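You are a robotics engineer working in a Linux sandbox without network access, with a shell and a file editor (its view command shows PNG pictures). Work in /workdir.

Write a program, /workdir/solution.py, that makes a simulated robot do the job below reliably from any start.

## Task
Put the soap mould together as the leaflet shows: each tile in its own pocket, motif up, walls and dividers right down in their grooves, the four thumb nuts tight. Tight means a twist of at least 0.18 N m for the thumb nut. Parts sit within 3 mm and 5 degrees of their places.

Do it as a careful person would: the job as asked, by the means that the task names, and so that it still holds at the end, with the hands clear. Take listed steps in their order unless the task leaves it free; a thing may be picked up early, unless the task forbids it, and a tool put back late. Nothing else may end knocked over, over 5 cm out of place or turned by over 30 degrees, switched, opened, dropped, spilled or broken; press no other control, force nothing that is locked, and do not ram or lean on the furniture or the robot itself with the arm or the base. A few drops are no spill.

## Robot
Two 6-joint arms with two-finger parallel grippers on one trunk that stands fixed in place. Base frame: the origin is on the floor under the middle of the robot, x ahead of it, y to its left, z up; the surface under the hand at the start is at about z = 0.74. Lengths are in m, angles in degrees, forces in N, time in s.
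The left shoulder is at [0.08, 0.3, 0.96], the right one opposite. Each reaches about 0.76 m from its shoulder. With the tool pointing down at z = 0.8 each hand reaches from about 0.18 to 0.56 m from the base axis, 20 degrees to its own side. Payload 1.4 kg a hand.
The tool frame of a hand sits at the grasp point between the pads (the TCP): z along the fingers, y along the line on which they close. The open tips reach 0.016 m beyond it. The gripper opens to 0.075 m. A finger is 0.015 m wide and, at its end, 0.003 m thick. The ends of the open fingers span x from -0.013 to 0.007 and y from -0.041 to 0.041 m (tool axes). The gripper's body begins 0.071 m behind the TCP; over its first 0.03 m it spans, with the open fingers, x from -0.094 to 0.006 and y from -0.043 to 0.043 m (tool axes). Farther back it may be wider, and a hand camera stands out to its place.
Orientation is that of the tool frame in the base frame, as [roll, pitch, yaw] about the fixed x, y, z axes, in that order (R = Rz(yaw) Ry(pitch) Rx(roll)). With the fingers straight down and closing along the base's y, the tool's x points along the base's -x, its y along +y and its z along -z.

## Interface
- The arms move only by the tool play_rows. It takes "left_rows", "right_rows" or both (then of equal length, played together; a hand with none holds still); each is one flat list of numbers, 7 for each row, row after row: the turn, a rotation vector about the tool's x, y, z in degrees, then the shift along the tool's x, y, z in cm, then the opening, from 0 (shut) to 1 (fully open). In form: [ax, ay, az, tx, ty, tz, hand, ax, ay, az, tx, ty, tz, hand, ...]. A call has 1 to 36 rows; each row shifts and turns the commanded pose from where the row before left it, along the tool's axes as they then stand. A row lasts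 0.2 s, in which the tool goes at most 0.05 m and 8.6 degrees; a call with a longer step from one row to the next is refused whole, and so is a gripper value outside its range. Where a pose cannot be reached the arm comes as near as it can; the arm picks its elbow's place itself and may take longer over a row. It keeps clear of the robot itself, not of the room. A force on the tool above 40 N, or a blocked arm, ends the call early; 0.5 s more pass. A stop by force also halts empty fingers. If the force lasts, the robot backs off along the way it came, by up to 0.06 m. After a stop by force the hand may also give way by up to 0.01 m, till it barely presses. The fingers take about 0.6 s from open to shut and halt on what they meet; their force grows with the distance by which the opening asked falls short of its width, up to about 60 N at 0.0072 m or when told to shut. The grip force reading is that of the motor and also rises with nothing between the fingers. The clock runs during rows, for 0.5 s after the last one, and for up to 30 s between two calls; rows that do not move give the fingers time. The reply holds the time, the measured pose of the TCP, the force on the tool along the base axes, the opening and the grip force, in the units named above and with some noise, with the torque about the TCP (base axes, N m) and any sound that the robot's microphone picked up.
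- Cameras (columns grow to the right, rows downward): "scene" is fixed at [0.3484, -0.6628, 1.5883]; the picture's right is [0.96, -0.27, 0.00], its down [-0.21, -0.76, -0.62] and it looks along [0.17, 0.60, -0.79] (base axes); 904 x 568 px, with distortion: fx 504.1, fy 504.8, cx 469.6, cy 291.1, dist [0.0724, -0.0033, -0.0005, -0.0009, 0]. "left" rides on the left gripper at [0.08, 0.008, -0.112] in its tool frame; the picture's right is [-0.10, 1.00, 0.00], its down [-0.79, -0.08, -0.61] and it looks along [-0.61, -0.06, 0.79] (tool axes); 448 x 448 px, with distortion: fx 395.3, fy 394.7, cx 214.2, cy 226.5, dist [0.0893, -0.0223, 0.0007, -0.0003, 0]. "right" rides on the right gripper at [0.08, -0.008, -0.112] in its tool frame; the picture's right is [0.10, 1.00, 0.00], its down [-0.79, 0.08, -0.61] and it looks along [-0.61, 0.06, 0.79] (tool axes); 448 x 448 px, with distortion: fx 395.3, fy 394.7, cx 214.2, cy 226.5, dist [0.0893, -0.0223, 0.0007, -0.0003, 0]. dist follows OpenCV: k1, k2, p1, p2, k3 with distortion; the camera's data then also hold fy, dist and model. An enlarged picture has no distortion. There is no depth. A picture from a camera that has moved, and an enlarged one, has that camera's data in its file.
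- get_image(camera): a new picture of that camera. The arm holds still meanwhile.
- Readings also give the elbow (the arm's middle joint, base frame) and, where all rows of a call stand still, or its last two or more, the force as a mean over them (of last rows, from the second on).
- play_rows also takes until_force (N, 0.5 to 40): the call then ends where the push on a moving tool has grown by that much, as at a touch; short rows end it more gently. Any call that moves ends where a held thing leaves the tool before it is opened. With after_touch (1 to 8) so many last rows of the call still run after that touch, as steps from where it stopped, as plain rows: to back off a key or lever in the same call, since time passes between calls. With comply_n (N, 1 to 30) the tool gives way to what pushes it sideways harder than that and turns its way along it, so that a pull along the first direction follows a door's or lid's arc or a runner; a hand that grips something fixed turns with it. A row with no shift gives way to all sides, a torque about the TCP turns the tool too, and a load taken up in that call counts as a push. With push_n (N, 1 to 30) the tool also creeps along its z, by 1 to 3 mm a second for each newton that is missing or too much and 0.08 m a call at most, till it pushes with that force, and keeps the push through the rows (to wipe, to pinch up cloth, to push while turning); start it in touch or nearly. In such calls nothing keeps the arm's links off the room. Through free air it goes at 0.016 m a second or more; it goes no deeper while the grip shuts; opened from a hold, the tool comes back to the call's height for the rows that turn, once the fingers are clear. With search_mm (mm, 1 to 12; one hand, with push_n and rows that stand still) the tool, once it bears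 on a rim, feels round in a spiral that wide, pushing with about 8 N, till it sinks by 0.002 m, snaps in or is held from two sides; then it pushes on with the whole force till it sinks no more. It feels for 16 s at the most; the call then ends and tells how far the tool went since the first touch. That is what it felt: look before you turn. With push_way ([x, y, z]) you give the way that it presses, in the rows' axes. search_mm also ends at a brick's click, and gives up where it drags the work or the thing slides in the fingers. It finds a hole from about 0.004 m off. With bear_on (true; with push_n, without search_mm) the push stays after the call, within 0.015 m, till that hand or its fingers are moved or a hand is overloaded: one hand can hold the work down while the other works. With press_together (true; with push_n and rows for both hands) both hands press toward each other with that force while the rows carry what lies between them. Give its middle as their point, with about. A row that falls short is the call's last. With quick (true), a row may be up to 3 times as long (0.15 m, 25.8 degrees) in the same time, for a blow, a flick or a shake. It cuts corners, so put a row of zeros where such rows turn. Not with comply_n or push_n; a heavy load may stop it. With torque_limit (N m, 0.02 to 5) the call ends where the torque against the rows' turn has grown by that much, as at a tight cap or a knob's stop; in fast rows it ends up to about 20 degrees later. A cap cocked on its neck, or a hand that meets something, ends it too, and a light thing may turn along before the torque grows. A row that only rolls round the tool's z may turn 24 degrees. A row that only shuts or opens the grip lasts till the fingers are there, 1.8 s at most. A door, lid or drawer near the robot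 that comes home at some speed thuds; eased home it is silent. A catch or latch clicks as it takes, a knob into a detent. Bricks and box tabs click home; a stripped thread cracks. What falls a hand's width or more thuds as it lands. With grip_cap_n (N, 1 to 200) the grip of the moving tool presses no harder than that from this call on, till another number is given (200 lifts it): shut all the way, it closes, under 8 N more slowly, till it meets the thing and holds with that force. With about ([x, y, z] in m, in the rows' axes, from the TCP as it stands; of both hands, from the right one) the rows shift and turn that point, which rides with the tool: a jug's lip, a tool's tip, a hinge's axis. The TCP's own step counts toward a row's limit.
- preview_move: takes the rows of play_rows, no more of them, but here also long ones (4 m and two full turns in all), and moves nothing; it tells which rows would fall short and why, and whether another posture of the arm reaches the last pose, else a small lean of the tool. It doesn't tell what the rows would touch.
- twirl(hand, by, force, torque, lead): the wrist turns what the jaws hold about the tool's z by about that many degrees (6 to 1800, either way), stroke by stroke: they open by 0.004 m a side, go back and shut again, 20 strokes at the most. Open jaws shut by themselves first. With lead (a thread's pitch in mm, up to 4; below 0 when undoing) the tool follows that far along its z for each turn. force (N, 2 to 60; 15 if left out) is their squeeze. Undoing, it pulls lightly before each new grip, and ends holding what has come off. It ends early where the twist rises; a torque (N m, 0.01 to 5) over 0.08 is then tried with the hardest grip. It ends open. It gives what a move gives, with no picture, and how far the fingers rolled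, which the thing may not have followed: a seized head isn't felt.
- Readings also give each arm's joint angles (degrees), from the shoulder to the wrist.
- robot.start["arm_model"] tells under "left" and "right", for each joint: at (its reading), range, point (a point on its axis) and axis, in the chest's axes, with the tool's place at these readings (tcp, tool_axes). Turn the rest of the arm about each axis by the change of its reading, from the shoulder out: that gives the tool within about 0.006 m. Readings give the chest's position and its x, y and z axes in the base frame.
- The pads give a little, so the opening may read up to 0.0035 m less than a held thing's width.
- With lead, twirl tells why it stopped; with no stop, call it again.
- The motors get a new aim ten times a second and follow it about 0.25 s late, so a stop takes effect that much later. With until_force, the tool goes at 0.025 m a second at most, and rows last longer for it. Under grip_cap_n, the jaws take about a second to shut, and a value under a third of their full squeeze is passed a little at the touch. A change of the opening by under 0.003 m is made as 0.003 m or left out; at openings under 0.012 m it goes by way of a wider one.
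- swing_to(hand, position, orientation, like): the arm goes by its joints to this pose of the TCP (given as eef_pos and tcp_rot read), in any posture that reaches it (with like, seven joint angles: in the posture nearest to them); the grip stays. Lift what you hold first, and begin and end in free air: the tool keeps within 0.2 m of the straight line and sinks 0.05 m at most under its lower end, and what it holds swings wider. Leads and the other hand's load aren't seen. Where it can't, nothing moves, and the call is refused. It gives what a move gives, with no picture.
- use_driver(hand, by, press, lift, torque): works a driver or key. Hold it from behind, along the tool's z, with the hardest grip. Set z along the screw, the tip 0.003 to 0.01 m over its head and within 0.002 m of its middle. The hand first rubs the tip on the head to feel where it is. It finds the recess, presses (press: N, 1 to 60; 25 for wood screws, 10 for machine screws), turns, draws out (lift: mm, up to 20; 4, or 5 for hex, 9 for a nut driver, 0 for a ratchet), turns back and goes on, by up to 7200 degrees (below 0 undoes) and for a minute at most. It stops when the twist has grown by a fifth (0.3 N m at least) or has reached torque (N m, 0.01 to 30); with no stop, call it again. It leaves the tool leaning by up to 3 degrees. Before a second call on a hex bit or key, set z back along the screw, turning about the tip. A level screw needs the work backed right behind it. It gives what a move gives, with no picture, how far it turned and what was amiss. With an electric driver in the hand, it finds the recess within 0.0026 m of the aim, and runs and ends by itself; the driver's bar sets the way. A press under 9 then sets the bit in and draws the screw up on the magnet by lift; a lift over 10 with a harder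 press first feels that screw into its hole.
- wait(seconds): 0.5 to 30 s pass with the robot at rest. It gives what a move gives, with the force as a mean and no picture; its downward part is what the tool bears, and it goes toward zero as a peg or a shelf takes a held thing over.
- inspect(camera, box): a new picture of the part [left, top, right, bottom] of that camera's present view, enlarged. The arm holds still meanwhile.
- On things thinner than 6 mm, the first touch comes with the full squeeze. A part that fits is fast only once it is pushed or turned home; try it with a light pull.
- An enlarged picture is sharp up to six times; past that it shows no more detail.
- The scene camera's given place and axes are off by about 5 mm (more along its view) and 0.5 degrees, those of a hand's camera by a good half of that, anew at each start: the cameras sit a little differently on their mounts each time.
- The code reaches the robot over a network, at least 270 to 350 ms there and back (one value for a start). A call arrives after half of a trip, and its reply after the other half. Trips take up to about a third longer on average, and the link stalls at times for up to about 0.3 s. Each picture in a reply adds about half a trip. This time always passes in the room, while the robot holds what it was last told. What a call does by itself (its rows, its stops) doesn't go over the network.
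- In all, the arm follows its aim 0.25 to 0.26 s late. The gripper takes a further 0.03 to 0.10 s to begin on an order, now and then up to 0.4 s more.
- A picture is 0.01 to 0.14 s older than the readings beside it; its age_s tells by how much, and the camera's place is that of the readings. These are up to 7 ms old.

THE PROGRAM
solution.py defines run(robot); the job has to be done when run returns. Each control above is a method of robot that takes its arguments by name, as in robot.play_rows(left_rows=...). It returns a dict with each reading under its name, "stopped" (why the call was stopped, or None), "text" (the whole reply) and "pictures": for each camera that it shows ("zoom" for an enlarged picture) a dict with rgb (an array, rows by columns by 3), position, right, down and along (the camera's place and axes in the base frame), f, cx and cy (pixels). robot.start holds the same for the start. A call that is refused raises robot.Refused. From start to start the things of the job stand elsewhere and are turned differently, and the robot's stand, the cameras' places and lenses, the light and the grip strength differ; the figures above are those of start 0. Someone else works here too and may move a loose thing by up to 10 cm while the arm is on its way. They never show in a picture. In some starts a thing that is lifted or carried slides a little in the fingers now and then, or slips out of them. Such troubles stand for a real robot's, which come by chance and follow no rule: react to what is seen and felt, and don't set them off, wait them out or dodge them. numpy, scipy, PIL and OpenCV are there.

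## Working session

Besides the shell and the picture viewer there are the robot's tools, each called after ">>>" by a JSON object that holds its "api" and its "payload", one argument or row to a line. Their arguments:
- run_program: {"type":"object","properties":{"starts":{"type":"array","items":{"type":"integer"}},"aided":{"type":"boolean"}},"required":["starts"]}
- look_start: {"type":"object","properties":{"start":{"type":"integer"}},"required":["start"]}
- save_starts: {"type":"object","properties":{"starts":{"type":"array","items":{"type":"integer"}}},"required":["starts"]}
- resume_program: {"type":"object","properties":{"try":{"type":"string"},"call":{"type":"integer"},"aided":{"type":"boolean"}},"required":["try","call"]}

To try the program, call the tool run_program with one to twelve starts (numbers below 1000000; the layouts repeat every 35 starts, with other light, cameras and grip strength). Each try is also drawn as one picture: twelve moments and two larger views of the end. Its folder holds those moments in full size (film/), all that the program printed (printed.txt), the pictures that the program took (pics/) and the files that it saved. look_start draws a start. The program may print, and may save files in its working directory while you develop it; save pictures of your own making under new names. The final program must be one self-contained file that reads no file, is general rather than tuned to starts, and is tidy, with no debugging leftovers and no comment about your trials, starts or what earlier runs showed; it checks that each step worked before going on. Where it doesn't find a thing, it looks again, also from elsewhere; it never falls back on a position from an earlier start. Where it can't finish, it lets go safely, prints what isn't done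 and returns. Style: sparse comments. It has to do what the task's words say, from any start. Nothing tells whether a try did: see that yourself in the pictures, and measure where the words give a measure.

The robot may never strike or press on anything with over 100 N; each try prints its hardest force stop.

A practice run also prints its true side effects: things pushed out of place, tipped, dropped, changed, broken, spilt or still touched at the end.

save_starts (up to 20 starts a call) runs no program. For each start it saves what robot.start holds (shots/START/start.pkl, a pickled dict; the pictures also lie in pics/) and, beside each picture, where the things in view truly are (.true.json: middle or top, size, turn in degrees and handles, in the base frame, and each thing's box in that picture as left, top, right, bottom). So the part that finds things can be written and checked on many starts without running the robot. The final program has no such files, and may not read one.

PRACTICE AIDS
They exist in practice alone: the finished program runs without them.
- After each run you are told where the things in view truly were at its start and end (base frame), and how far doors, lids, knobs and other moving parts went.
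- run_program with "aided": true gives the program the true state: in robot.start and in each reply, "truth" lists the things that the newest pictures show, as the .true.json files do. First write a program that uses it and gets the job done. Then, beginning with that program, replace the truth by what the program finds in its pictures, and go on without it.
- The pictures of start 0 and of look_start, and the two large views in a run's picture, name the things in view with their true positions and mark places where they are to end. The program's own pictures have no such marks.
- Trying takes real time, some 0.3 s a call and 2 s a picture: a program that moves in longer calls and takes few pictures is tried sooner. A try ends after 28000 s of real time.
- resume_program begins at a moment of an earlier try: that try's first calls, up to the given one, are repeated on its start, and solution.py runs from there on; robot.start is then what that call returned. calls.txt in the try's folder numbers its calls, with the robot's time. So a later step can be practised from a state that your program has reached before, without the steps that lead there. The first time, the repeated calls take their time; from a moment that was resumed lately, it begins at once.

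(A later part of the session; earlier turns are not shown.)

```bash
cd /workdir; cat src/70_hands.py
```

```text
# ---------------------------------------------------------------- what the hands do

def spiral(part, T, radius, rows):
    """Poses that circle in on this one; a long part is also turned to and fro."""
    middle, length = (T @ part.T)[:3, 3], part.shape.size[0]
    twist = UP * 1.2 / length * (length > 0.1)
    return [shift(r * np.cos(k), r * np.sin(k)) @ about(middle, twist * r * np.sin(0.6 * k)) @ T
            for r, k in zip(np.linspace(radius, 0, rows), np.arange(rows) * np.pi / 4 + RNG.uniform(0, 6))]


class Hands(Lookout):
    def press(self, arm, poses, force):
        """Lets the tool creep straight down, till it pushes with that force, while it goes through these poses."""
        path = self.rig.reachable(arm, poses + [raised(poses[-1], -0.01)])
        way = arm.read[:3, :3].T @ unit(path.pop()[:3, 3] - path[-1][:3, 3])
        return self.rig.play({arm: path}, push_n=force, push_way=way.tolist())

    def rise(self, arm, height=HOVER):
        """Lifts the tool straight up, as far as the arm can."""
        start = arm.tool.T
        for _ in range(3):
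            risen = arm.tool.T[2, 3] - start[2, 3]
            poses = line(raised(start, risen), raised(start, height), 0.015)
            poses = poses[:np.r_[arm.ease(arm.solve(poses)) > -6 * DEG, False].argmin()]
            if poses and risen < height - 0.007:
                self.rig.follow({arm: self.rig.reachable(arm, poses)})

    def withdraw(self, arms):
        """Takes these hands, all at once, up from the table or back from the other hand, and turns their arms outwards."""
        paths = {}
        for arm in arms:
            q = arm.solve(arm.tool.T @ shift(z=-0.05))
            if arm.tool.T[2, 3] < TABLE + 0.15 or arm.ease(q) < 0:
                q = lifted(arm, arm.q, TABLE + 0.15)
            paths[arm] = self.rig.rows_through(arm, [q, q - (0.25, 0, 0, 0, 0, 0)], 0.02)
        self.rig.follow(paths)

    def approach(self, arm, thing, target, opening):
        """Brings the tool over a pose that is tied to a thing, and corrects it by what the hand's camera shows."""
        self.use(arm)
        self.swing(arm, lookout(arm, raised(target(), HOVER)), opening)
        for reach in (5, 2, 2):
            self.sight(arm, thing, reach)
            hover = lookout(arm, raised(target(), HOVER))
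            if gap(arm.tool.T, hover)[0] < 0.003:
                break
            self.rig.move(arm, hover)
        return target()

    def close(self, way):
        arm, part = way.arm, way.part
        self.rig.grip({arm: 0}, grip_cap_n=200)
        if not max(-0.004, -0.6 * way.width) < arm.opening - way.width < 0.002:
            self.rig.grip({arm: way.opening})
            raise Trouble(f'the fingers missed the {part.name}')
        part.attach(arm.tool)
        middle = apply(part.T, UP * part.shape.size[2] / 2)
        across = part.T[:3, :3] @ way.grasp[:3, 1]
        part.T = shift(y=-middle[1]) @ about(middle, np.cross(across, (0, 1, 0))) @ part.T
        arm.held, arm.way, arm.width, arm.tries = part, way, arm.opening, 0

    def release(self, arm, spare=0.004):
        part, arm.held = arm.held, None
        self.rig.grip({arm: arm.width + 0.001 + spare})
        part.attach(None)

    def pick(self, way):
        arm, part, rig = way.arm, way.part, self.rig
        part.handled += 1
        T = self.approach(arm, part, way.pick, way.opening)
        F, size = stance(part)
        rig.settle(arm, raised(T, F[2, 3] + size[2] + 0.003 - apply(T, TIPS)[:, 2].min()), 0.001, tries=2)
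        rig.move(arm, T, step=0.012)
        rig.settle(arm, T, 0.0012, tries=2)
        if gap(arm.tool.T, T)[0] > 0.004:
            raise Trouble(f'the hand does not get down to the {part.name}')
        in_mould = gaps(size, np.array([planar(F)[0]]), planar(F)[1], [self.base]) == 0
        self.close(way)
        self.rise(arm, max(HOVER, in_mould * (ENTRY[part.kind] + 0.01)))

    def put_down(self, arm, goal, blindly=False):
        part = arm.held
        self.swing(arm, raised(goal @ inverse(part.T), 0.06 if blindly else 0.02))
        if not blindly:
            self.watch([arm], part, 1, mould=False)
        T = goal @ inverse(part.T)
        self.rig.play({arm: self.rig.rows_along(arm, [raised(T, 0.008), raised(T, -0.001)], 0.005)}, until_force=18)
        if not blindly:
            self.rig.settle(arm, T, 0.002, tries=1)
        self.release(arm, 0.008)
        part.T = flat(*part.T[:2, 3], 0, 0) @ shift(*-goal[:2, 3]) @ goal
        self.rise(arm)
        if part.kind == 'nut' and goal[2, 2] < 0.9:
            self.lose(part)
            self.search()
        else:
            part.T = stance(part)[0] if part.kind == 'nut' else part.T
            self.sight(arm, part)

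    def hand_over(self, give, take, meeting):
        giver, taker, part, rig = give.arm, take.arm, give.part, self.rig
        self.pick(give)
        self.swing(giver, meeting @ give.grasp)
        self.swing(taker, part.world @ take.grasp @ shift(z=-0.05), take.opening)
        for doubt, back in ((1, 0.025), (0.5, 0)):
            self.watch([giver, taker], part, doubt, mould=False)
            rig.settle(taker, part.world @ take.grasp @ shift(z=-back), 0.0012, tries=2)
        self.close(take)
        giver.held = None
        rig.grip({giver: give.opening})
        rig.move(giver, giver.tool.T @ shift(z=-0.05))
        self.park(giver)

    def misfit(self, part, where):
        """How far the corners of the part's underside are beside their places, and how high the lowest and the highest are."""
        points = corners(part.shape.hull[0])[::2] * (part.kind != 'nut')
        off = apply(inverse(self.base.world @ where) @ part.world, points) - points
        return abs(off[:, :2]).max(), off[:, 2].min(), off[:, 2].max()

    def seated(self, part, where):
        aside, low, high = self.misfit(part, where)
        return aside < 0.004 and low < 0.0035 and high < min(0.55 * ENTRY[part.kind], 0.005)

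    def fix(self, part, slot, where):
        slot.part, part.parent, part.T = part, self.base, where.copy()

    def holding(self, arm, where, height):
        """The tool's pose that has its part that high over a place, as level as the arm's reach allows."""
        goal = self.base.world @ where
        tilt = np.cross(UP, (inverse(goal) @ arm.held.world)[:3, 2])
        poses = raised(np.array([goal @ pose(turn(share * tilt)) for share in (0, 0.3, 0.6, 1)]) @ inverse(arm.held.T), height)
        return poses[np.minimum(arm.ease(arm.solve(poses)), -3 * DEG).argmax()]

    def place(self, arm, slot, where):
        """Sets a part over its place while both cameras watch, dips it till it enters, and then works it home."""
        rig, part, entry = self.rig, arm.held, ENTRY[slot.kind]
        tool_at = functools.partial(self.holding, arm, where)
        self.use(arm)
        self.swing(arm, tool_at(entry + 0.012))
        arms = [arm] + [rig.other(arm)] * self.observe(rig.other(arm), self.base.world @ where, part)
        self.watch(arms, part, 1)
        for height in (0.008, 0.005, 0.005):
            rig.follow({arm: rig.way_in(arm, tool_at(entry + height))})
            self.watch(arms, part, 0.5)
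            if self.misfit(part, where)[0] < 0.0015:
                break
        dips = pushes = 0
        reached = np.inf
        while not self.seated(part, where):
            aside, low, high = self.misfit(part, where)
            entered = aside < 0.004 and high < entry - (0.0015 if high - low < 0.005 else 0.01)
            if entered and pushes > 3 and high < entry / 2:
                break
            if dips > 10 or pushes > 5 or arm.pivoted() > 25 * DEG:
                raise Trouble(f'the {part.name} does not go home')
            if entered and high < reached - 0.004:
                depth = entry - 0.014 if high > entry - 0.008 > 0.03 else -0.002
                rig.play({arm: rig.rows_along(arm, [tool_at(depth)], 0.005)}, until_force=18)
                reached = high
            elif entered:
                pushes += 1
                self.press(arm, spiral(part, tool_at((low + high) / 2), min(0.001 * pushes, 0.003), 16), 8)
            elif part.kind == 'tile' and aside < 0.004 and dips % 3:
                level = lambda T: flat(*T[:2, 3], 0, yaw_of(T))
                self.press(arm, spiral(part, level(self.base.world @ where) @ inverse(level(part.world)) @ arm.tool.T, 0.005, 32), 6)
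                dips += 1
            else:
                if dips:
                    rig.trim(arm, 0.7, low < entry + 0.0015)
                over, under = tool_at(entry + 0.003), tool_at(entry - 0.005)
                dip = line(over, under, 0.003) + spiral(part, under, 0.003, 20 * (dips % 3 == 2))
                rig.play({arm: rig.way_in(arm, over) + rig.reachable(arm, dip)})
                dips, reached = dips + 1, np.inf
            self.watch(arms, part, 0.6)
        self.release(arm, 0.003)
        part.T = raised(self.base.world @ where, max(self.misfit(part, where)[1] - 0.004, 0) / 2)
        self.rise(arm)
        part.attach(self.base)
        self.watch(arms, part, 0.6)
        if not self.seated(part, where):
            part.attach(None)
            raise Trouble(f'the {part.name} does not sit right')
        self.fix(part, slot, where)

    def follow_nut(self, arm, nut):
        """Fits the mould, with the nut on its stud, to a new picture."""
        mould, before = [self.base] + self.riders(self.base), nut.T
        priors = {nut: spread((0, 0, 1), 0), self.base: on_table(3, 1.2), arm.tool: spread(0.7, 0.15)}
        fit = Fit([self.rig.look(arm)], mould, priors, self.things, spacing=3)
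        if fit.search([self.base, arm.tool], mould).search([nut], [nut], 100).refine().support()[0] < 0.42:
            fit.undo()
            self.lose(self.base)
            raise Trouble('the mould is not where it was')
        arm.keep_fix()
        nut.T = before

    def tighten(self, slot):
        """Spins a nut most of the way down with a light grip, then turns it with the full grip till it resists."""
        rig, nut = self.rig, slot.part
        nut.handled += 1
        arm, tilt, first, last, entry = strokes(rig.arms, nut)
        turning = lambda a, b, step: [arm.read] + rig.reachable(arm, [
            raised(nut_pose(nut, yaw, tilt), min(yaw - a, 0) * PITCH) for yaw in np.linspace(a, b, int(abs(a - b) / step) + 2)[1:]])
        twist = lambda: rig.reply[arm.name + '_moment'][2]
        self.use(arm)
        self.swing(arm, raised(nut_pose(nut, entry, tilt), HOVER), 0.042)
        self.follow_nut(arm, nut)
        rig.move(arm, raised(nut_pose(nut, entry, tilt), 0.015), nut_pose(nut, entry, tilt), step=0.012)
        start, idle = entry, [0.1]
        for _ in range(int(11 * 2 * np.pi / (first - last)) + 3):
            rig.settle(arm, nut_pose(nut, start, tilt), 0.0018, 0, tries=1)
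            arm.asked, yaw = 0, last
            spinning = nut.T[2, 3] + (last - start) * PITCH > NUT_SEAT + 0.0004
            if spinning:
                stopped = rig.play({arm: turning(start, last, 13 * DEG)}, quick=True, grip_cap_n=12)
                idle.append(twist())
            else:
                rig.grip({arm: 0}, grip_cap_n=200)
                ends = np.linspace(start, last, int((start - last) / (40 * DEG)) + 2)
                for begin, yaw in zip(ends, ends[1:]):
                    stopped = rig.play({arm: turning(begin, yaw, 5 * DEG)[1:]}, torque_limit=0.45)
                    slot.tight = 'torque' in (stopped or '') or twist() > max(np.median(idle), 0.1) + 0.26
                    if slot.tight or stopped:
                        break
            if stopped:
                yaw = last + (yaw_of(arm.tool.T @ inverse(nut_pose(nut, last, tilt))) + 0.3) % (2 * np.pi) - 0.3
            elif arm.opening < 0.018:
                slot.part, slot.tight = None, False
                self.lose(nut)
                raise Trouble('the nut is not on its stud')
            nut.T[2, 3] = NUT_SEAT if stopped else max(nut.T[2, 3] + (yaw - start) * PITCH, NUT_SEAT)
            start = entry if slot.tight else first
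            if stopped or not spinning:
                rig.grip({arm: 0.042})
            arm.asked = 0.042
            rig.follow({arm: turning(yaw, start, 22 * DEG)}, quick=True)
            if slot.tight:
                return self.rise(arm)
            self.follow_nut(arm, nut)
        raise Trouble('a nut does not get tight')

    def slide(self, arm, thing, touch, move, hook):
        """Draws a thing along the table under the shut fingertips, or the rack by a divider."""
        rig = self.rig
        T = self.approach(arm, thing, lambda: thing.world @ touch, 0)
        rig.move(arm, raised(T, HOVER), raised(T, 0.002), step=0.012)
        if hook:
            slack = shift(*0.012 * unit(move[:3, 3]))
            rig.move(arm, slack @ move @ T, step=0.008)
            rig.move(arm, move @ T, step=0.008)
        else:
            self.press(arm, [T] * 5 + [W @ touch for W in line(thing.world, move @ thing.world, 0.008, 3 * DEG)], 8 if thing is self.rack else 5)
        thing.T = move @ thing.T
        self.rise(arm)
        self.sight(arm, thing, 12)

    def drag_base(self, target):
        """Pinches a stud with each hand and takes the base to the target, or part of the way."""
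        rig, base = self.rig, self.base
        height = max([0.062] + [t.T[2, 3] + t.shape.size[2] + 0.002 for t in self.riders(base) if t.kind != 'nut'])
        studs = [np.r_[slot.poses[0][:2, 3], height] for slot in self.steps[-1] if not slot.part]
        for share in (1, 0.6, 0.3):
            goal = between(base.world, target, share)
            grips = base_drag(rig.arms, base, goal, studs, self.around(base, *self.riders(base)))
            if grips:
                break
        else:
            raise Trouble('the hands cannot take hold of the base')
        self.use(rig.left)
        planned = base.world
        at = lambda arm, B: shift(*apply(B, grips[arm][0]) - apply(planned, grips[arm][0])) @ grips[arm][1]
        for arm in rig.arms:
            self.swing(arm, raised(at(arm, base.world), 0.045), 0.026)
            self.sight(arm, base)
        for rise in (0.033, 0):
            rig.follow({arm: rig.rows_along(arm, [raised(at(arm, base.world), rise)], 0.012) for arm in rig.arms})
        rig.grip({arm: 0 for arm in rig.arms}, grip_cap_n=15)
        if not all(0.002 < arm.opening < 0.009 for arm in rig.arms):
            raise Trouble('the fingers missed a stud')
        way = line(base.world, goal, 0.009, 3 * DEG)
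        base.T = goal
        rig.follow({arm: rig.reachable(arm, [at(arm, B) for B in way]) for arm in rig.arms})
        rig.grip({arm: 0.026 for arm in rig.arms})
        rig.follow({arm: rig.rows_along(arm, [raised(at(arm, goal), 0.045)], 0.015) for arm in rig.arms})
        self.sight(rig.right, base)
```

```bash
cd /workdir; cat src/60_job.py
```

```text
# ---------------------------------------------------------------- what is known of the table, and how the hands look at it

def bump(point, width):
    return np.exp(-0.5 * ((CELLS[:, :2] - point[:2]) ** 2).sum(1) / width ** 2)


def resting(outwards):
    return np.array([-outwards, 10, 94, 76, 90, -2 * max(outwards - 40, 0)]) * DEG


class Lookout:
    def __init__(self, robot):
        self.rig = Rig(robot)
        self.steps = leaflet()
        self.slots = sum(self.steps, [])
        self.base, self.rack = Thing('base', np.eye(4)), Thing('rack', np.eye(4))
        self.parts = [Thing(slot.kind, np.eye(4), slot.name) for slot in self.slots]
        self.things = []
        self.alarm = self.outline = self.rack_home = self.arranged = None

    def around(self, *but):
        return [t for t in self.things if t not in but]

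    def riders(self, thing):
        return [t for t in self.parts if t.parent is thing]

    def loose(self):
        return [t for t in self.parts if t in self.things and t.parent in (None, self.rack)]

    def lost(self):
        return [t for t in (self.base, self.rack, *self.parts) if t not in self.things and t.parent is None]

    def due(self):
        return next((left for step in self.steps if (left := [slot for slot in step if not slot.done])), [])

    def lose(self, thing):
        for part in [thing] + self.riders(thing) * (thing is self.rack):
            part.attach(None)
            self.things = self.around(part, *self.riders(part) * (part is self.base))
        self.alarm = thing.world[:3, 3]

    def obstacles(self, arm):
        return self.around(arm.held) + self.rig.other(arm).body()

    def swing(self, arm, T, opening=None):
        goal = arm.solve(T) if np.ndim(T) == 2 else T
        if arm.ease(goal) < -6 * DEG:
            raise Trouble(f'the {arm.name} arm cannot reach there')
        if opening is not None and not arm.held:
            arm.asked = opening
        self.rig.follow({arm: self.rig.rows_through(arm, route(arm, goal, self.obstacles(arm)) or [goal], 0.028 if arm.held else 0.04)})
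        arm.fix = np.eye(4)
        arm.take(arm.read)

    def park(self, arm, outwards=40):
        if abs(arm.q - resting(outwards)).max() > 5 * DEG:
            self.swing(arm, resting(outwards))

    def use(self, arm):
        self.park(self.rig.other(arm))

    def find_mount(self, arm):
        """Finds how the camera sits on the hand from the open fingers in its picture."""
        self.rig.grip({arm: WIDEST})
        fingers = Thing('fingers', np.eye(4), parent=arm.tool)
        fit = Fit([View(self.rig.picture(arm.name), arm.camera)], [fingers], {arm.camera: spread(3, 0.25)}, spacing=3)
        if fit.search(count=6000).search(count=300).refine().support()[0] < 0.55:
            fit.undo()

    def spot_base(self):
        """Finds the base in the scene camera's picture, moving the arms if they hide it."""
        rig, best = self.rig, (0, None)
        wide = View(rig.robot.start['pictures']['scene'], rig.scene)
        uv = wide.project(grid((0.3, 0.8), (-0.25, 0.25), (TABLE, TABLE), step=0.5))
        half = min(max(np.ptp(uv, axis=0) / wide.size), 1) * wide.size / 2
        middle = np.clip(uv.mean(0), half, wide.size - half)
        arm, points = rig.arms[int(rig.scene.T[1, 3] < 0)], grid((0.32, 0.68), (-0.17, 0.17), (TABLE, TABLE), step=0.04)
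        seen = lambda q: in_sight(rig.scene.T[:3, 3], points, arm.limbs(q) + hand_things(arm.truly(q), WIDEST)).mean()
        self.use(arm)
        for outwards in sorted((40, 60, 80, 15, -10, -40), key=lambda a: abs(a - 40) / 400 - seen(resting(a))):
            self.park(arm, outwards)
            picture = rig.picture('scene', np.r_[middle - half, middle + half])
            view = View(picture, Node(camera_pose(picture)), rig.left.body() + rig.right.body(), spread((3, 3, 12), 0.3))
            value = find_base([view], self.base, [], []) * len(showing(view, surface(self.base), [])) / 24
            best = max(best, (value, self.base.T), key=lambda option: option[0])
            if value > 0.75:
                break
        if best[0] < 0.4:
            raise Trouble('the base is nowhere to be seen')
        self.base.T, self.things = best[1], [self.base]

    def calibrate(self, arm):
        """Learns where the hand truly is from pictures of the base, and gives those pictures."""
        self.use(arm)
        arm.forget()
        postures = overlooks(arm, apply(self.base.world, grid((-0.04, 0.04), (-0.04, 0.04), (0.02, 0.02), step=0.02)), (0.22, 0.44))[:150]
        views = []
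        for _ in range(min(16, len(postures))):
            if len(views) < 2:
                worth = 0.1 * RNG.random(len(postures)) - (arm.truly(postures) @ arm.camera.T)[:, 2, 2]
            else:
                worth = np.linalg.slogdet(arm.camera_doubt(postures))[1] - 0.3 * abs(postures - arm.q).max(1)
            self.swing(arm, postures[worth.argmax()], WIDEST)
            postures = np.delete(postures, worth.argmax(), 0)
            view = self.rig.look(arm).frozen()
            fit = Fit([view], [self.base], {view.camera: np.linalg.cholesky(arm.camera_doubt(arm.q))})
            support, points = fit.search(count=20000 if len(views) < 3 else 4000).search(count=300).refine().support()
            if support > 0.68 and points > 60:
                arm.learn(view.camera.T, fit.error(view.camera))
                views.append(view)
            if len(views) == 6:
                break
        if len(views) < 4:
            raise Trouble(f'the {arm.name} camera does not make out the base')
        return views

    def prepare(self):
        for arm in self.rig.arms:
            self.find_mount(arm)
        self.spot_base()
        for arm in self.rig.arms:
            views = self.calibrate(arm)
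        orient(views, self.base, on_table(0.3, 0.1), [], 2)
        DECK.T = shift(*np.mean([apply(arm.links[0], arm.foot) - arm.foot for arm in self.rig.arms], 0)[:2], TABLE)
        self.search()
        self.outline, self.rack_home = border(self.things), self.rack.T if self.rack in self.things else None

    def scan(self, wanted, count):
        """Pictures from the free hands of the cells that are most wanted; lowers the want for those seen."""
        pool, rows = [], []
        for arm in [arm for arm in self.rig.arms if not arm.held]:
            weight = wanted * np.clip(0.6 + 5 * arm.side * CELLS[:, 1], 0.01, 1)
            postures = overlooks(arm, RNG.choice(CELLS, 500, p=weight / weight.sum()), (0.25, 0.5))[:400]
            pool += [(arm, q, C[:3, 3]) for q, C in zip(postures, arm.truly(postures) @ arm.camera.T)]
            rows.append(coverage(arm.truly(postures) @ arm.camera.T))
        seen, eyes, chosen, views = np.vstack(rows), np.array([eye for *_, eye in pool]), [], []
        for _ in range(count if pool else 0):
            best = (seen @ wanted).argmax()
            chosen.append(pool[best])
            wanted *= 1 - 0.7 * seen[best]
            seen[np.linalg.norm(eyes - eyes[best], axis=1) < 0.06] *= 0.5
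        for arm, q, _ in sorted(chosen, key=lambda c: (c[0].side, c[1][0])):
            self.use(arm)
            self.swing(arm, q, WIDEST)
            views.append(self.rig.look(arm).frozen())
        return views

    def review(self, views):
        """Gives up the things that these views should show and do not; tells whether there were any."""
        count = len(self.things)
        for thing in [t for t in self.things if t.parent is None]:
            others = self.around(thing, *self.riders(thing))
            clear = [v for v in views if len(showing(v, surface(thing), others)) >= 18]
            if clear and thing in self.things:
                before = thing.T
                value = examine(clear, thing, sliding(thing, 3, 2), others, self.riders(thing))
                if value < {'base': 0.44, 'rack': 0.5, 'nut': 0.56}.get(thing.kind, 0.62):
                    thing.T = before
                    if value < 0.4 or thing.kind != 'nut' or shade(clear, surface(thing), 'nut', others) < 0.25:
                        self.lose(thing)
        return len(self.things) < count

    def identify(self, tile, views):
        """Gives a tile the colour, of those not yet in the mould, that it has shown so far."""
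        tile.tint += tint(views, tile, self.things)
        rivals = [t for t in self.parts if t.kind == 'tile' and t.parent is not self.base]
        like = min(rivals, key=lambda t: abs(wrap(np.angle(tile.tint) - HUES[t.name] * DEG)))
        tile.name, like.name = like.name, tile.name

    def recognise(self, views, fallen, least):
        """Looks for the lost things in these views; gives the places of those that fewer than the least number show."""
        base, rack, doubtful = self.base, self.rack, []
        dividers = lambda: [t for t in self.lost() if 'divider' in t.kind]
        if base in self.lost() and find_base(views, base, self.riders(base), self.things) > (0.5 if self.riders(base) else 0.68):
            self.things += [base] + self.riders(base)
        if rack in self.lost():
            self.things += find_rack(views, rack, dividers(), self.things, int(fallen))
        for y in RACK_SLOTS if fallen and rack in self.things else ():
            for part in dividers():
                self.things += [part] * find_at(views, part, rack.world @ shift(y=y, z=0.006), 1.5 * SLOT_PLAY, self.things)
        for slot in [slot for slot in self.due() if fallen and not slot.part and base in self.things]:
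            for part in [t for t in self.lost() if t.name == slot.name][:1]:
                self.things += [part] * find_at(views, part, base.world @ slot.poses[0], spread((1, 1, 3), 0.7), self.things)
        wanted = [t for t in self.lost() if t not in (base, rack, *dividers() * (least > 1 and rack in self.lost()))]
        for thing in detect(views, wanted, self.things, fallen):
            if self.outline is not None and overhang(self.outline, (0, 0), np.array([planar(thing.world)[0]]), 0) > 0.13:
                continue
            if sum(len(showing(v, surface(thing), self.things)) >= 8 for v in views) < least:
                doubtful.append(thing.world[:3, 3])
            else:
                self.things.append(thing)
                thing.fallen = fallen
                if thing.kind == 'tile':
                    thing.tint = 0
                    self.identify(thing, views)
        for part in self.loose():
            if 'divider' in part.kind and upright(part) and rack in self.things and gap(part.world, rack.world)[0] < 0.06:
                part.attach(rack)
        return doubtful

    def search(self):
        """Looks over the table, first round the spot where something happened, till everything is found."""
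        spot, views = self.alarm, []
        wanted = np.ones(len(CELLS)) if spot is None else bump(spot, 0.08)
        for turn_, count in enumerate((12, 3, 3, 4, 4) if spot is None else (3, 3, 4, 6, 6)):
            views = (views + self.scan(wanted, count))[-20:]
            doubtful = self.recognise(views, spot is not None or turn_ > 2, 2 if turn_ < 3 else 1)
            if spot is not None and self.review(views[-count:]):
                doubtful = self.recognise(views, True, 2 if turn_ < 3 else 1)
            self.alarm = None
            if not self.lost():
                return
            near_deck = bump(np.array([0.26, 0]), 0.13) * any(t.kind == 'nut' for t in self.lost())
            wanted = wanted / wanted.max() * (1 + 4 * near_deck) + sum(bump(point, 0.05) for point in doubtful)
            wanted += 0 if spot is None else 0.5 * bump(self.lost()[0].world[:3, 3], 0.12 + 0.1 * turn_)

    def close_views(self, part, count=3):
        """Enlarged pictures of a small part from different sides."""
        points, others, pool, views = surface(part), self.around(part), [], []
        for arm in self.rig.arms:
            postures = overlooks(arm, points, (0.22, 0.42))[:150]
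            pool += [(arm, q, C[:3, 3]) for q, C in zip(postures, arm.truly(postures) @ arm.camera.T)]
        ways = np.array([eye - points.mean(0) for *_, eye in pool]).reshape(-1, 3)
        worth = [in_sight(eye, points - UP * 0.008, others).mean() for *_, eye in pool] - 2 * np.linalg.norm(ways, axis=1) - 0.7 * unit(ways)[:, 2]
        for _ in range(count if pool else 0):
            i = worth.argmax()
            arm, q, _ = pool[i]
            worth += 0.2 * np.array([a is arm for a, *_ in pool]) - 0.5 * np.exp(-4 * ((unit(ways) - unit(ways[i])) ** 2).sum(1))
            self.use(arm)
            self.swing(arm, q, WIDEST)
            whole = self.rig.look(arm)
            half = min(whole.f[0] * 0.07 / np.linalg.norm(ways[i]), 200)
            middle = np.clip(whole.project(points.mean(0)), half, whole.size - half)
            views.append(self.rig.look(arm, np.r_[middle - half, middle + half]).frozen())
        return views

    def scrutinise(self, part):
        """Finds out which way up a nut has fallen."""
        part.fallen = False
        if part.kind == 'nut' and tumble(self.close_views(part), part, self.around(part), True) < 0.42:
            self.lose(part)
            raise Trouble('the nut is not where it seemed to be')

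    def sight(self, arm, thing, reach=5):
        """Fits a thing and its neighbours to a new picture from this hand."""
        F, size = stance(thing)
        near = [t for t in self.things if t.parent is None]
        near = [t for t, room in zip(near, gaps(size, np.array([planar(F)[0]]), planar(F)[1], near)) if room < 0.07]
        main = thing.chain()[-1]
        priors = {t: sliding(t, reach, 0.6 * reach) if t is main else sliding(t, 3, 1.5) for t in near}
        priors.update({t: SLOT_PLAY for t in self.riders(self.rack) if self.rack in near})
        priors[arm.tool] = spread(1.5, 0.3)
        view = self.rig.look(arm)
        fit = Fit([view], near + [r for t in near for r in self.riders(t)], priors, self.things)
        fit.search([main, arm.tool], [main] + self.riders(main))
        for t in priors:
            if t not in (main, arm.tool):
                fit.search([t], [t] + self.riders(t), 500)
        fit.refine()
        if reach > 2 and thing is main and shift_along([view], thing, self.things):
            return self.sight(arm, thing, 2)
        support, points = fit.support(thing)
        gone = [t for t in near if fit.support(t)[0] < 0.25 and len(showing(view, surface(t), self.around(t))) > 15
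                and shade([view], surface(t), t.kind, self.around(t)) < 0.15]
        gone += [thing] * int(support < (0.45 if thing.kind == 'nut' else 0.55) or points < 12)
        if gone:
            fit.undo()
            for t in gone:
                self.lose(t)
            raise Trouble(f'the {gone[-1].name} is not where it was')
        arm.keep_fix()
        if thing.kind == 'tile':
            self.identify(thing, [view])

    def observe(self, arm, goal, part):
        """Brings this hand's camera to where it sees the ends of the part go into their places."""
        length, _, height = part.shape.size
        entry = ENTRY[part.kind]
        points = apply(goal, grid((-length / 2, length / 2), (0, 0), (max(entry, height) + 0.002, entry + height), step=length / 6))
        postures, ways = viewpoints(arm, points.mean(0), (max(0.2, 0.06 + 0.85 * length), 0.55), (15, 62), 7000)
        cameras = arm.truly(postures) @ arm.camera.T
        facing = abs(ways @ goal[:3, 1]) if part.kind != 'nut' else np.hypot(*ways.T[:2])
        worth = facing - 0.8 * np.linalg.norm(cameras[:, :3, 3] - points.mean(0), axis=1) - 0.05 * abs(postures - arm.q).max(1)
        worth[arm.truly(postures)[:, 0, 3] > 0.62] = -np.inf
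        things, cloud, best = self.obstacles(arm), hand_points(WIDEST), (-np.inf, None)
        hand = self.rig.other(arm).body()
        things += [Thing(t.kind, raised(t.world, rise)) for rise in (0.03, -entry - 0.012) for t in hand]
        for i in np.argsort(-worth[:900]):
            if worth[i] <= best[0]:
                break
            X = apply(inverse(cameras[i]), points)
            uv = X[:, :2] / X[:, 2:]
            seen = (abs(uv[:, 0]) < 0.5) & (uv[:, 1] > -0.54) & (uv[:, 1] < 0.1) & in_sight(cameras[i, :3, 3], points, hand)
            value = worth[i] + 2 * (seen.mean() - 1)
            if value > best[0] and clearance(arm.truly(postures[i]), cloud, things, 0.03) >= 0.025:
                if all(apart(arm.limbs(q)[1:], things[-len(hand):] + hand) > 0.03 for q in np.linspace(postures[i], arm.q, 4)[:3]):
                    best = value, postures[i]
        if best[1] is not None:
            self.swing(arm, best[1], WIDEST)
        return best[1] is not None

    def watch(self, arms, part, doubt, mould=True):
        """Fits a part in the hand or just let go, and the mould under it, to new pictures from these hands."""
        views = [self.rig.look(arm) for arm in arms]
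        mould = [self.base] + [t for t in self.riders(self.base) if t is not part] if mould else []
        held, size = part.parent is arms[0].tool, part.shape.size
        tilts = np.minimum(0.004 / np.maximum(size[1::-1], 0.02) / DEG, 5) * (1 if size[2] < size[1] else (0.05, 1.5))
        for k in (doubt, 3, 2):
            before = part.T
            if k == 2 and not shift_along(views, part, self.things):
                break
            priors = {t: on_table(0.35 * doubt, 0.1 * doubt) for t in mould if t.kind != 'tile'}
            priors.update({arm.tool: spread(1.5 * doubt, 0.3 * doubt) for arm in arms if mould or arm is not arms[0]})
            priors.update({self.base: on_table(3 * k, 1.2 * k)} if mould else {})
            priors[part] = pinched(part, k * k + k) if held else spread((1, 1, 3), (*tilts, 0.5))
            fit = Fit(views, [part] + mould, priors, self.things, spacing=4)
            if mould:
                fit.search([self.base] + [arm.tool for arm in arms], mould, 4000)
            fit.search([part] + [arm.tool for arm in arms[1:] if not mould], [part], 3000).refine()
            shares = (fit.support(part), 0.33 if part.kind == 'nut' else 0.48), (fit.support(*mould), 0.45 * bool(mould))
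            part_seen, mould_seen = (support >= least or points < 15 for (support, points), least in shares)
            if part_seen and mould_seen:
                for arm in arms:
                    arm.keep_fix()
                return
            fit.undo()
            part.T = before
        missing = part if mould_seen else self.base
        if missing is self.base or not held:
            self.lose(missing)
        raise Trouble(f'the {missing.name} is not where it should be')


def pinched(part, k):
    """A prior for a part that may have slid and turned between the pads."""
    return np.kron(np.eye(2), part.T[:3, :3].T) * spread((2 * k, 0.3, 1.3 * k), (0.2, 2 * k, 0.2))
```

```bash
cd /workdir; cat src/50_find.py
```

```text
# ---------------------------------------------------------------- finding things anywhere on the table

# Logarithms of red and of blue over green.
WOOD, DARK_WOOD, WHITE = [(0.11, -0.22)], [(0.32, -0.3)], [(0, -0.02)]
COLOURS = {'base': WOOD, 'long wall': WOOD, 'end wall': WOOD, 'long divider': WHITE, 'cross divider': WHITE,
           'bar': DARK_WOOD, 'rack': DARK_WOOD, 'nut': [(0.24, -0.76)], 'stripe': [(0.75, 0)],
           'tile': [(0.21, 0.07), (0.2, 0.39), (-0.34, 0.25), (-0.74, 0.02), (0.03, -0.45), (0.37, -0.53)]}
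SLOT_PLAY = spread((3, 0.7, 0), (3, 0, 0))
HUES = {'pink': -15, 'orange': 29, 'yellow': 56, 'teal': 179, 'blue': 208, 'purple': 265}


def likeness(rgb, kind):
    """How well pixels match the colour of a kind of thing, paler or deeper as the light may make it."""
    tone, palest, match = np.log(rgb + np.float32(8)), np.interp(rgb.max(-1), (200, 255), (0.75, 0.45)), 0
    chroma = tone[..., ::2] - tone[..., 1:2]
    for wanted in np.array(COLOURS[kind], np.float32):
        depth = np.clip(chroma @ wanted / (wanted @ wanted), palest, 1.5)
        miss = ((chroma - depth[..., None] * wanted) ** 2).sum(-1) / (0.2 if kind == 'nut' else 0.1) ** 2
        match = np.maximum(match, 1 / (1 + miss) ** 2)
    return np.where(rgb.min(-1) > 225, np.maximum(match, 0.4), match) * (rgb.max(-1) > 35)


def brass(view):
    """The middles of the patches that have the nuts' colour."""
    _, _, stats, middles = cv2.connectedComponentsWithStats((likeness(cv2.blur(view.rgb, (3, 3)), 'nut') > 0.3) * view.free)
    return middles[1:][stats[1:, 4] > 20]


class Face:
    """The outline of a part's face and points inside it, in the frame at its middle."""

    def __init__(self, kind, a, b):
        if kind == 'nut':
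            self.outline = np.array([(a / 2 * np.cos(k), b / 2 * np.sin(k)) for k in np.arange(21) * np.pi / 10])
        else:
            ring = rectangle(a, b)
            self.outline = np.vstack([np.linspace(p, q, int(np.hypot(*np.subtract(p, q)) ** 0.5 * 30) + 2)[:-1]
                                      for p, q in zip(ring, ring[1:] + ring[:1])] + ring[:1])
        self.kind, self.inner = kind, self.outline[::2] * (0.94 if kind == 'base' else 0.65)

    def rate(self, view, frames, blur=2.0):
        """How much of the outline and colour the picture shows at each of these frames, and the share of it that is in view."""
        placed = lambda points: points @ np.swapaxes(frames[:, :3, :2], 1, 2) + frames[:, None, :3, 3]
        edge, share = view.trace(placed(self.outline), blur)
        uv = view.project(placed(self.inner))
        seen = view.inside(uv)
        colour = (likeness(view.rgb[view.nearest(uv)], self.kind) * seen).sum(1) / np.maximum(seen.sum(1), 1)
        return np.array([edge * colour, share]) * (((view.camera.world - frames)[:, :3, 3] * frames[:, :3, 2]).sum(1) > 0)


class Rest(Face):
    """A way in which a part can lie level, by the turn that takes it there and its height over the table."""

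    def __init__(self, kind, angles=(0, 0, 0), height=0.0):
        R, size = turn(np.array(angles) * DEG), SHAPES[kind].size
        self.size = abs(R) @ size
        self.top = TABLE + height + self.size[2]
        self.T = pose(R, -UP * self.size[2] / 2 - R[:, 2] * size[2] / 2)
        super().__init__(kind, *self.size[:2])

    def guesses(self, view):
        """Frames of the top face that would explain something in the picture."""
        if self.kind == 'nut':
            spots = (view.on_plane(brass(view), self.top - 0.002)[:, None] + grid(*[(-0.004, 0.004)] * 2, step=0.002)).reshape(-1, 2) @ (1, 1j)
            ways = 1 + 0 * spots
        else:
            ends = view.on_plane(np.vstack([view.lines, view.lines[:, ::-1]]), self.top) @ (1, 1j)
            length, rows = abs(ends[:, 1] - ends[:, 0]), []
            for (a, b), across in ((self.size[:2], 1), (self.size[1::-1], 1j)):
                k = (length > 0.2 * a) & (length < a + 0.008) & (a > 0.03)
                along = (ends[k, 1] - ends[k, 0]) / length[k]
                rows += [(ends[k, 0] + along * complex(a, side * b) / 2, along * across) for side in (1, -1)]
            spots, ways = np.concatenate(rows, 1)
        k = (spots.real > 0.17) & (np.hypot(spots.real - 0.06, abs(spots.imag) - 0.3) < 0.88)
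        level = lambda z, height: np.c_[z.real, z.imag, height + 0 * z.real]
        return frames_of(level(ways[k], 0), level(1j * ways[k], 0), level(spots[k], self.top))


def frames_of(x, y, origins):
    frames = np.tile(np.eye(4), (len(x), 1, 1))
    frames[:, :3] = np.stack([x, y, np.cross(x, y), origins], -1)
    return frames


def likeliest(found, count):
    """The best of these rated poses that are not much alike."""
    best, ends = [], np.array([(0.07, 0, 0.02, 1), (-0.07, 0, 0.02, 1)]).T
    for value, T in found:
        if value < 0.08 or len(best) == count:
            break
        if not any(min(abs(T @ ends - other @ ends[:, ::k]).max() for k in (1, -1)) < 0.008 for other in best):
            best.append(T)
    return best


def candidates(views, rests, count):
    """The likeliest poses of a thing that lies level."""
    found = []
    for rest in rests:
        frames = [np.zeros((0, 4, 4))]
        for view in views:
            guesses = rest.guesses(view)
            value, share = rest.rate(view, guesses)
            frames.append(guesses[np.argsort(-value / (share + 0.3))[:60]])
        frames = np.vstack(frames)
        value, share = sum((rest.rate(view, frames) for view in views), np.zeros((2, len(frames))))
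        found += zip(value / (share + 0.7), frames @ rest.T)
    return likeliest(sorted(found, key=lambda option: -option[0]), count)


def room_at(points, things):
    return np.min([box_distance(apply(inverse(t.world), points), t.shape.boxes) for t in [DECK, *things]], 0)


def edges_in_space(views, kind, known):
    """The ends of straight edges that border on a kind's colour in two views and belong to nothing known; the clearest first."""
    fans, edges, longest = [], [np.zeros((0, 2, 3))], SHAPES[kind].size[0]
    for view in views:
        middle, way = view.lines.mean(1), view.lines[:, 1] - view.lines[:, 0]
        beside = view.nearest(np.array([middle + side * unit(way)[:, ::-1] * (3, -3) for side in (1, -1)]))
        lines = view.lines[(likeness(view.rgb[beside], kind).max(0) > 0.25) & (np.hypot(*way.T) > 0.3 * longest * view.f[0] / 0.5)]
        fans.append((view.camera.world[:3, 3], view.rays(lines)))
    for (eye, rays), (other_eye, other_rays) in itertools.permutations(fans, 2):
        normals = np.cross(other_rays[:, 0], other_rays[:, 1])
        ends = eye + rays[:, None] * (normals @ (other_eye - eye) / (rays @ normals.T + 1e-12)).swapaxes(1, 2)[..., None]
        sides = (np.cross(other_rays, (ends.mean(2) - other_eye)[:, :, None]) * normals[:, None]).sum(-1)
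        length = np.linalg.norm(ends[:, :, 1] - ends[:, :, 0], axis=-1)
        good = (sides[..., 0] > 0) & (sides[..., 1] < 0) & (length > 0.3 * longest) & (length < longest + 0.008)
        edges.append(ends[good & (abs(ends[..., 2] - TABLE - 0.065) < 0.068).all(-1)])
    edges = np.vstack(edges)
    chains = np.linspace(edges[:, 0], edges[:, 1], 9, axis=1)
    value, share = np.sum([view.trace(chains, 2.0) for view in views], 0)
    order = np.argsort(-value / (share + 0.7) * np.linalg.norm(edges[:, 1] - edges[:, 0], axis=1) ** 0.5)
    order = order[np.sort(np.unique(np.round(edges[order].reshape(-1, 6) / 0.006), axis=0, return_index=True)[1])][:1500]
    return edges[order[room_at(chains[order, ::4].reshape(-1, 3), known).reshape(-1, 3).max(1) > 0.003]]


def tilted_candidates(views, kind, known, count):
    """The likeliest poses of a part that may lean on other things, found by swinging its broad face about each edge."""
    size, rolls, found = SHAPES[kind].size, np.arange(0, 360, 6) * DEG, []
    wide = 1 + int(size[2] > size[1])
    face, into = Face(kind, size[0], size[wide]), shift(z=-size[3 - wide] / 2) @ pose(turn((np.pi / 2 * (wide - 1), 0, 0))) @ shift(z=-size[2] / 2)
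    for ends in edges_in_space(views, kind, known)[:60]:
        along = unit(ends[1] - ends[0])
        level = unit(np.cross(UP, along))
        across = np.outer(np.cos(rolls), level) + np.outer(np.sin(rolls), np.cross(along, level))
        frames = np.vstack([frames_of(along + 0 * across, side * across, middle + across * size[wide] / 2) for side in (1, -1)
                            for middle in (ends[0] + along * size[0] / 2, ends[1] - along * size[0] / 2)])
        frames = frames[(frames[:, 2, 2] > -0.2) & (frames[:, 2, 3] > TABLE)]
        value, share = sum((face.rate(view, frames, 4.0) for view in views), np.zeros((2, len(frames))))
        found += sorted(zip(value / (share + 0.7), frames @ into), key=lambda option: -option[0])[:4]
    found.sort(key=lambda option: -option[0])
    poses = likeliest((option for option in found if not any(overlap(Thing(kind, option[1]), t, 0.3) for t in known)), count)
    return [T if T[2, 2] > 0 else flipped(Thing(kind, T), 0) for T in poses]


def brass_spots(views, known, count):
    """Poses on the table or on other things at which the views show most of the nuts' colour."""
    spots = np.vstack([np.c_[view.on_plane(middles, z + 0.011), np.full(len(middles), z)]
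                       for view in views for middles in [brass(view)] for z in TABLE + np.arange(0, 0.085, 0.004)])
    spots = spots[((spots[:, 2] == TABLE) | (room_at(spots - UP * 0.003, known) < 0)) & (room_at(spots + UP * 0.01, known) > 0.006)]
    ball, best = np.vstack([np.eye(3), -np.eye(3)]) * 0.005 + UP * 0.011, []
    for value, spot in sorted(((shade(views, spot + ball, 'nut', known), spot) for spot in spots), key=lambda option: -option[0]):
        if value > 0.2 and len(best) < count and all(gap(T, shift(*spot))[0] > 0.02 for T in best):
            best.append(shift(*spot))
    return best


def sliding(thing, mm, degrees):
    """A prior for a thing that may have slid and turned; one that lies on others may also have tilted."""
    loose = 0.0 if grounded(thing) else 0.6
    s = spread((mm, mm, loose * mm), (loose * degrees, loose * degrees, degrees))
    return (np.kron(np.eye(2), thing.world[:3, :3].T) * s)[:, s > 0]


def grounded(thing):
    F = stance(thing)[0]
    return abs(F[2, 3] - TABLE) < 0.003 and F[2, 2] > 0.997


def overlap(a, b, share=0.06):
    middle = a.shape.hull[0].mean(1)
    inner = middle + (PART_POINTS[a.kind][:, :3] - middle) * np.maximum(1 - 0.008 / a.shape.size, 0)
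    return gap(a.world, b.world)[0] < 0.3 and (box_distance(apply(inverse(b.world) @ a.world, inner), b.shape.boxes) < 0.001).mean() > share


def possible(thing, others):
    """Whether a thing could lie like that: on the table or on another, but neither in it nor right over its like."""
    if any(overlap(thing, t) or t.kind == thing.kind and abs(planar(t.world)[0] - planar(thing.world)[0]) < 0.015 for t in others):
        return False
    return grounded(thing) or clearance(raised(thing.world, -0.005), PART_POINTS[thing.kind], others, table=False) < 0


def surface(thing):
    """A ring of points on whichever face is uppermost."""
    W, size, k = thing.world, thing.shape.size, np.arange(24) * np.pi / 12
    if thing.kind == 'nut' and not upright(thing):
        return apply(W, NUT_HEAD + 0.007 * np.c_[np.cos(k), np.sin(k), 0 * k])
    axis = abs(W[2, :3]).argmax()
    ring = np.roll(np.c_[np.full(24, 0.5 * np.sign(W[2, axis])), 0.35 * np.cos(k), 0.35 * np.sin(k)], axis, 1)
    return apply(W, ring * size + UP * size[2] / 2) + UP * 0.0005


def showing(view, points, things):
    uv = view.project(points)
    return uv[view.inside(uv) & in_sight(view.camera.world[:3, 3], points, [*things, *view.screens])]


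def colours_at(views, points, things):
    pixels = [view.rgb[view.nearest(showing(view, points, things))] for view in views]
    return np.vstack([np.zeros((0, 3))] + pixels)


def shade(views, points, kind, things=()):
    """How well the points match a kind's colour where the views show them."""
    return np.r_[0, likeness(colours_at(views, points, things), kind)].mean()


def tint(views, tile, things):
    """A complex number whose angle is the tile's hue. The sides count too, since glare may wash out the top."""
    size = tile.shape.size
    faces = [grid(*[(side * (size[a] / 2 + 0.0005),) * 2 if a == axis else (-0.3 * size[a], 0.3 * size[a]) for a in range(3)], step=0.007)
             for axis in range(3) for side in (1, -1)]
    rgb = colours_at(views, apply(tile.world, np.vstack(faces) + UP * size[2] / 2), [tile, *things])
    return (rgb @ np.exp(2j * np.pi / 3 * np.arange(3)) * np.where(rgb.max(1) < 245, 1, 0.1)).sum()


def best_views(views, thing, count=4):
    points = surface(thing)
    worth = [len(showing(v, points, [])) * v.f[0] / np.linalg.norm(v.camera.world[:3, 3] - points.mean(0)) for v in views]
    return [views[i] for i in np.argsort(worth)[::-1][:count] if worth[i] > 0]


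def examine(views, thing, prior, others, riders=(), closely=True):
    """Fits a thing to the views that show it best, each of which may be a little off, and tells how well they bear it out."""
    views = best_views(views, thing)
    cameras = {view.camera: view.doubt for view in views}
    play = {t: SLOT_PLAY for t in riders if closely and thing.kind == 'rack'}
    fit = Fit(views, [thing, *riders], {thing: prior, **cameras, **play}, others, spacing=4)
    fit.search([thing, *cameras] if len(views) == 1 else [thing], count=800)
    for node in [*cameras, *play] if closely else ():
        fit.search([node], count=300)
    support, points = fit.refine((4.0, 3.0, 2.0, 1.5)).support()
    for camera in cameras:
        camera.T = fit.start[camera]
    return support * points / (points + 3)


def shift_along(views, thing, others):
    """Moves a long part along itself to where its ends and notches match best."""
    start, steps, scores = thing.T, np.arange(-5, 5)[:, None], {}
    for middle in np.arange(-100, 101, 10) if thing.shape.size[0] > 0.15 > thing.shape.size[1] else ():
        thing.T = start @ shift(middle * MM)
        edges = [Edges(view, [thing], others, 4) for view in views]
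        values = sum(e.locate({thing: np.eye(6, 1) * MM}).score(steps, 2.0) for e in edges if len(e.owner)) + 0 * steps[:, 0]
        scores.update(zip(middle + steps[:, 0], values))
    best = max(scores, key=lambda d: scores[d] * (1.08 if abs(d) < 5 else 1), default=0)
    thing.T = start @ shift(best * MM * (abs(best) >= 5))
    return abs(best) >= 5


def flipped(thing, axis):
    return thing.T @ about(UP * thing.shape.size[2] / 2, np.eye(3)[axis] * np.pi)


def orient(views, thing, prior, others, axis):
    """Like examine, but also tries the thing the other way round."""
    options = []
    for T in (thing.T, flipped(thing, axis)):
        thing.T = T
        value = examine(views, thing, prior, others)
        stripe = apply(thing.world, grid((-0.04, 0.04), (-0.098, -0.096), (0.0201, 0.0201), step=0.004))
        options.append((value + (shade(views, stripe, 'stripe', others) if thing.kind == 'base' else 0), value, thing.T))
    _, value, thing.T = max(options, key=lambda option: option[0])
    return value


def tumble(views, nut, others, closely=False):
    """Like examine, but tries a nut in all the ways in which it can lie."""
    F, options = stance(nut)[0], []
    for incline, yaw in [(0, 0), (180, 0), *itertools.product((48, 90), range(0, 360, 30))]:
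        nut.T = F @ flat(0, 0, 0, yaw * DEG) @ nut_rest(incline * DEG)
        options.append((examine(views, nut, sliding(nut, 2.5, 8 if incline % 180 else 1), others, closely=closely), nut.T))
    value, nut.T = max(options, key=lambda option: option[0])
    return value


def find_base(views, base, riders, known):
    """Moves the base to its likeliest place, and tells how well the views bear that out."""
    before, poses, options = base.T, candidates(views, [Rest('base')], 6), []
    if riders:
        walls = candidates(views, [Rest('long wall', height=PLATE * MM)], 4)
        poses += [before] + [T @ shift(y=side * STUDS[0][1] * MM, z=-PLATE * MM) for T in walls for side in (1, -1)]
    for T in poses:
        base.T = T @ flat(0, 0, 0, np.pi * (T[:3, 0] @ before[:3, 0] < 0))
        options.append((examine(views, base, on_table(3, 2), known, riders, False), base.T))
    value, base.T = max(options, key=lambda option: option[0], default=(0, before))
    if riders:
        return examine(views, base, on_table(1.5, 1), known, riders)
    return orient(views, base, on_table(1.5, 1), known, 2) if value > 0.4 else 0


def find_rack(views, rack, dividers, known, missing):
    """Finds the rack with these dividers in it, of which so many may be missing; gives what it found."""
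    def trial(T, order, slots, closely):
        rack.T = T
        riders = [Thing(t.kind, shift(y=y, z=0.006), parent=rack) for t, y in zip(order, slots)]
        return examine(views, rack, on_table((6, 2), 1.5), known, riders, closely), rack.T, slots, zip(order, riders)

    poses = candidates(views, [Rest('rack')], 3)
    for T in candidates(views, [Rest(t.kind, height=0.006) for t in dividers[:2]], 6):
        poses += [T @ shift(y=-y, z=-0.006) for y in RACK_SLOTS]
    fillings = [slots for count in range(len(dividers) + 1)[-1 - missing:] for slots in itertools.combinations(RACK_SLOTS, count)]
    options = [trial(T, dividers, slots, False) for T in poses if not any(overlap(Thing('rack', T), t) for t in known) for slots in fillings]
    if not options:
        return []
    _, T, slots, _ = max(options, key=lambda option: option[0])
    orders = {tuple(t.kind for t in order): order for order in itertools.permutations(dividers, len(slots))}
    value, rack.T, _, riders = max((trial(T, order, slots, True) for order in orders.values()), key=lambda option: option[0])
    found, riders = [rack] if value > 0.65 - 0.07 * missing else [], dict(riders)
    for divider, rider in riders.items() if found else ():
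        if not missing:
            divider.T = rider.world
        if not missing or find_at(views, divider, rider.world, SLOT_PLAY, known + [rack] + [t for t in riders.values() if t is not rider]):
            found.append(divider)
    return found


def find_at(views, part, T, prior, known):
    """Moves a part to about this pose if the views show it there, and tells whether they do."""
    trial = Thing(part.kind, T)
    value = examine(views, trial, prior, known)
    found = bool(value > 0.64 and shade(best_views(views, trial), surface(trial), part.kind, known) > 0.25 and possible(trial, known))
    part.T = trial.T if found else part.T
    return found


def detect(views, wanted, known, fallen=False):
    """Moves the wanted things to where the views show them, and gives those that they do show."""
    found, before = [], {t: t.T for t in wanted}
    for kind in dict.fromkeys(t.kind for t in wanted):
        group, options, rolled = [t for t in wanted if t.kind == kind], [], fallen and kind == 'nut'
        if rolled:
            poses = brass_spots(views, known + found, len(group) + 2)
        else:
            poses = candidates(views, [Rest(kind, (angle, 0, 0)) for angle in (0, 90)[:1 + fallen]], len(group) * (3 + 2 * fallen) + 3)
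            poses += tilted_candidates(views, kind, known + found, 3 * len(group) + 3) if fallen else []
        for T in poses:
            trial = Thing(kind, T)
            if rolled or not any(overlap(trial, t, 0.3) for t in known + found):
                prior = sliding(trial, 3 + fallen, 2 + fallen)
                value = tumble(views, trial, known + found) if rolled else examine(views, trial, prior, known + found, closely=False)
                if shade(best_views(views, trial), surface(trial), kind, known + found) > 0.25:
                    options.append((value + 0.05 * grounded(trial), trial))
        for value, trial in sorted(options, key=lambda option: -option[0]):
            if value > 0.5 - 0.08 * rolled and group and possible(trial, known + found):
                found.append(min(group, key=lambda t: gap(t.T, trial.T)[0]))
                group.remove(found[-1])
                found[-1].T = trial.T
    for thing in list(found):
        others, prior = [t for t in known + found if t is not thing], sliding(thing, 1.5, 1)
        shift_along(best_views(views, thing), thing, others)
        axis = 2 if 'wall' in thing.kind else 0 if fallen and 'divider' in thing.kind else None
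        value = examine(views, thing, prior, others) if axis is None else orient(views, thing, prior, others, axis)
        if value < (0.56 - 0.08 * fallen if thing.kind == 'nut' else 0.66) or not possible(thing, others):
            found.remove(thing)
            thing.T = before[thing]
        elif 'wall' in thing.kind and not upright(thing) and thing.T[:3, 0] @ before[thing][:3, 0] < 0:
            thing.T = flipped(thing, 1)
    return found
```

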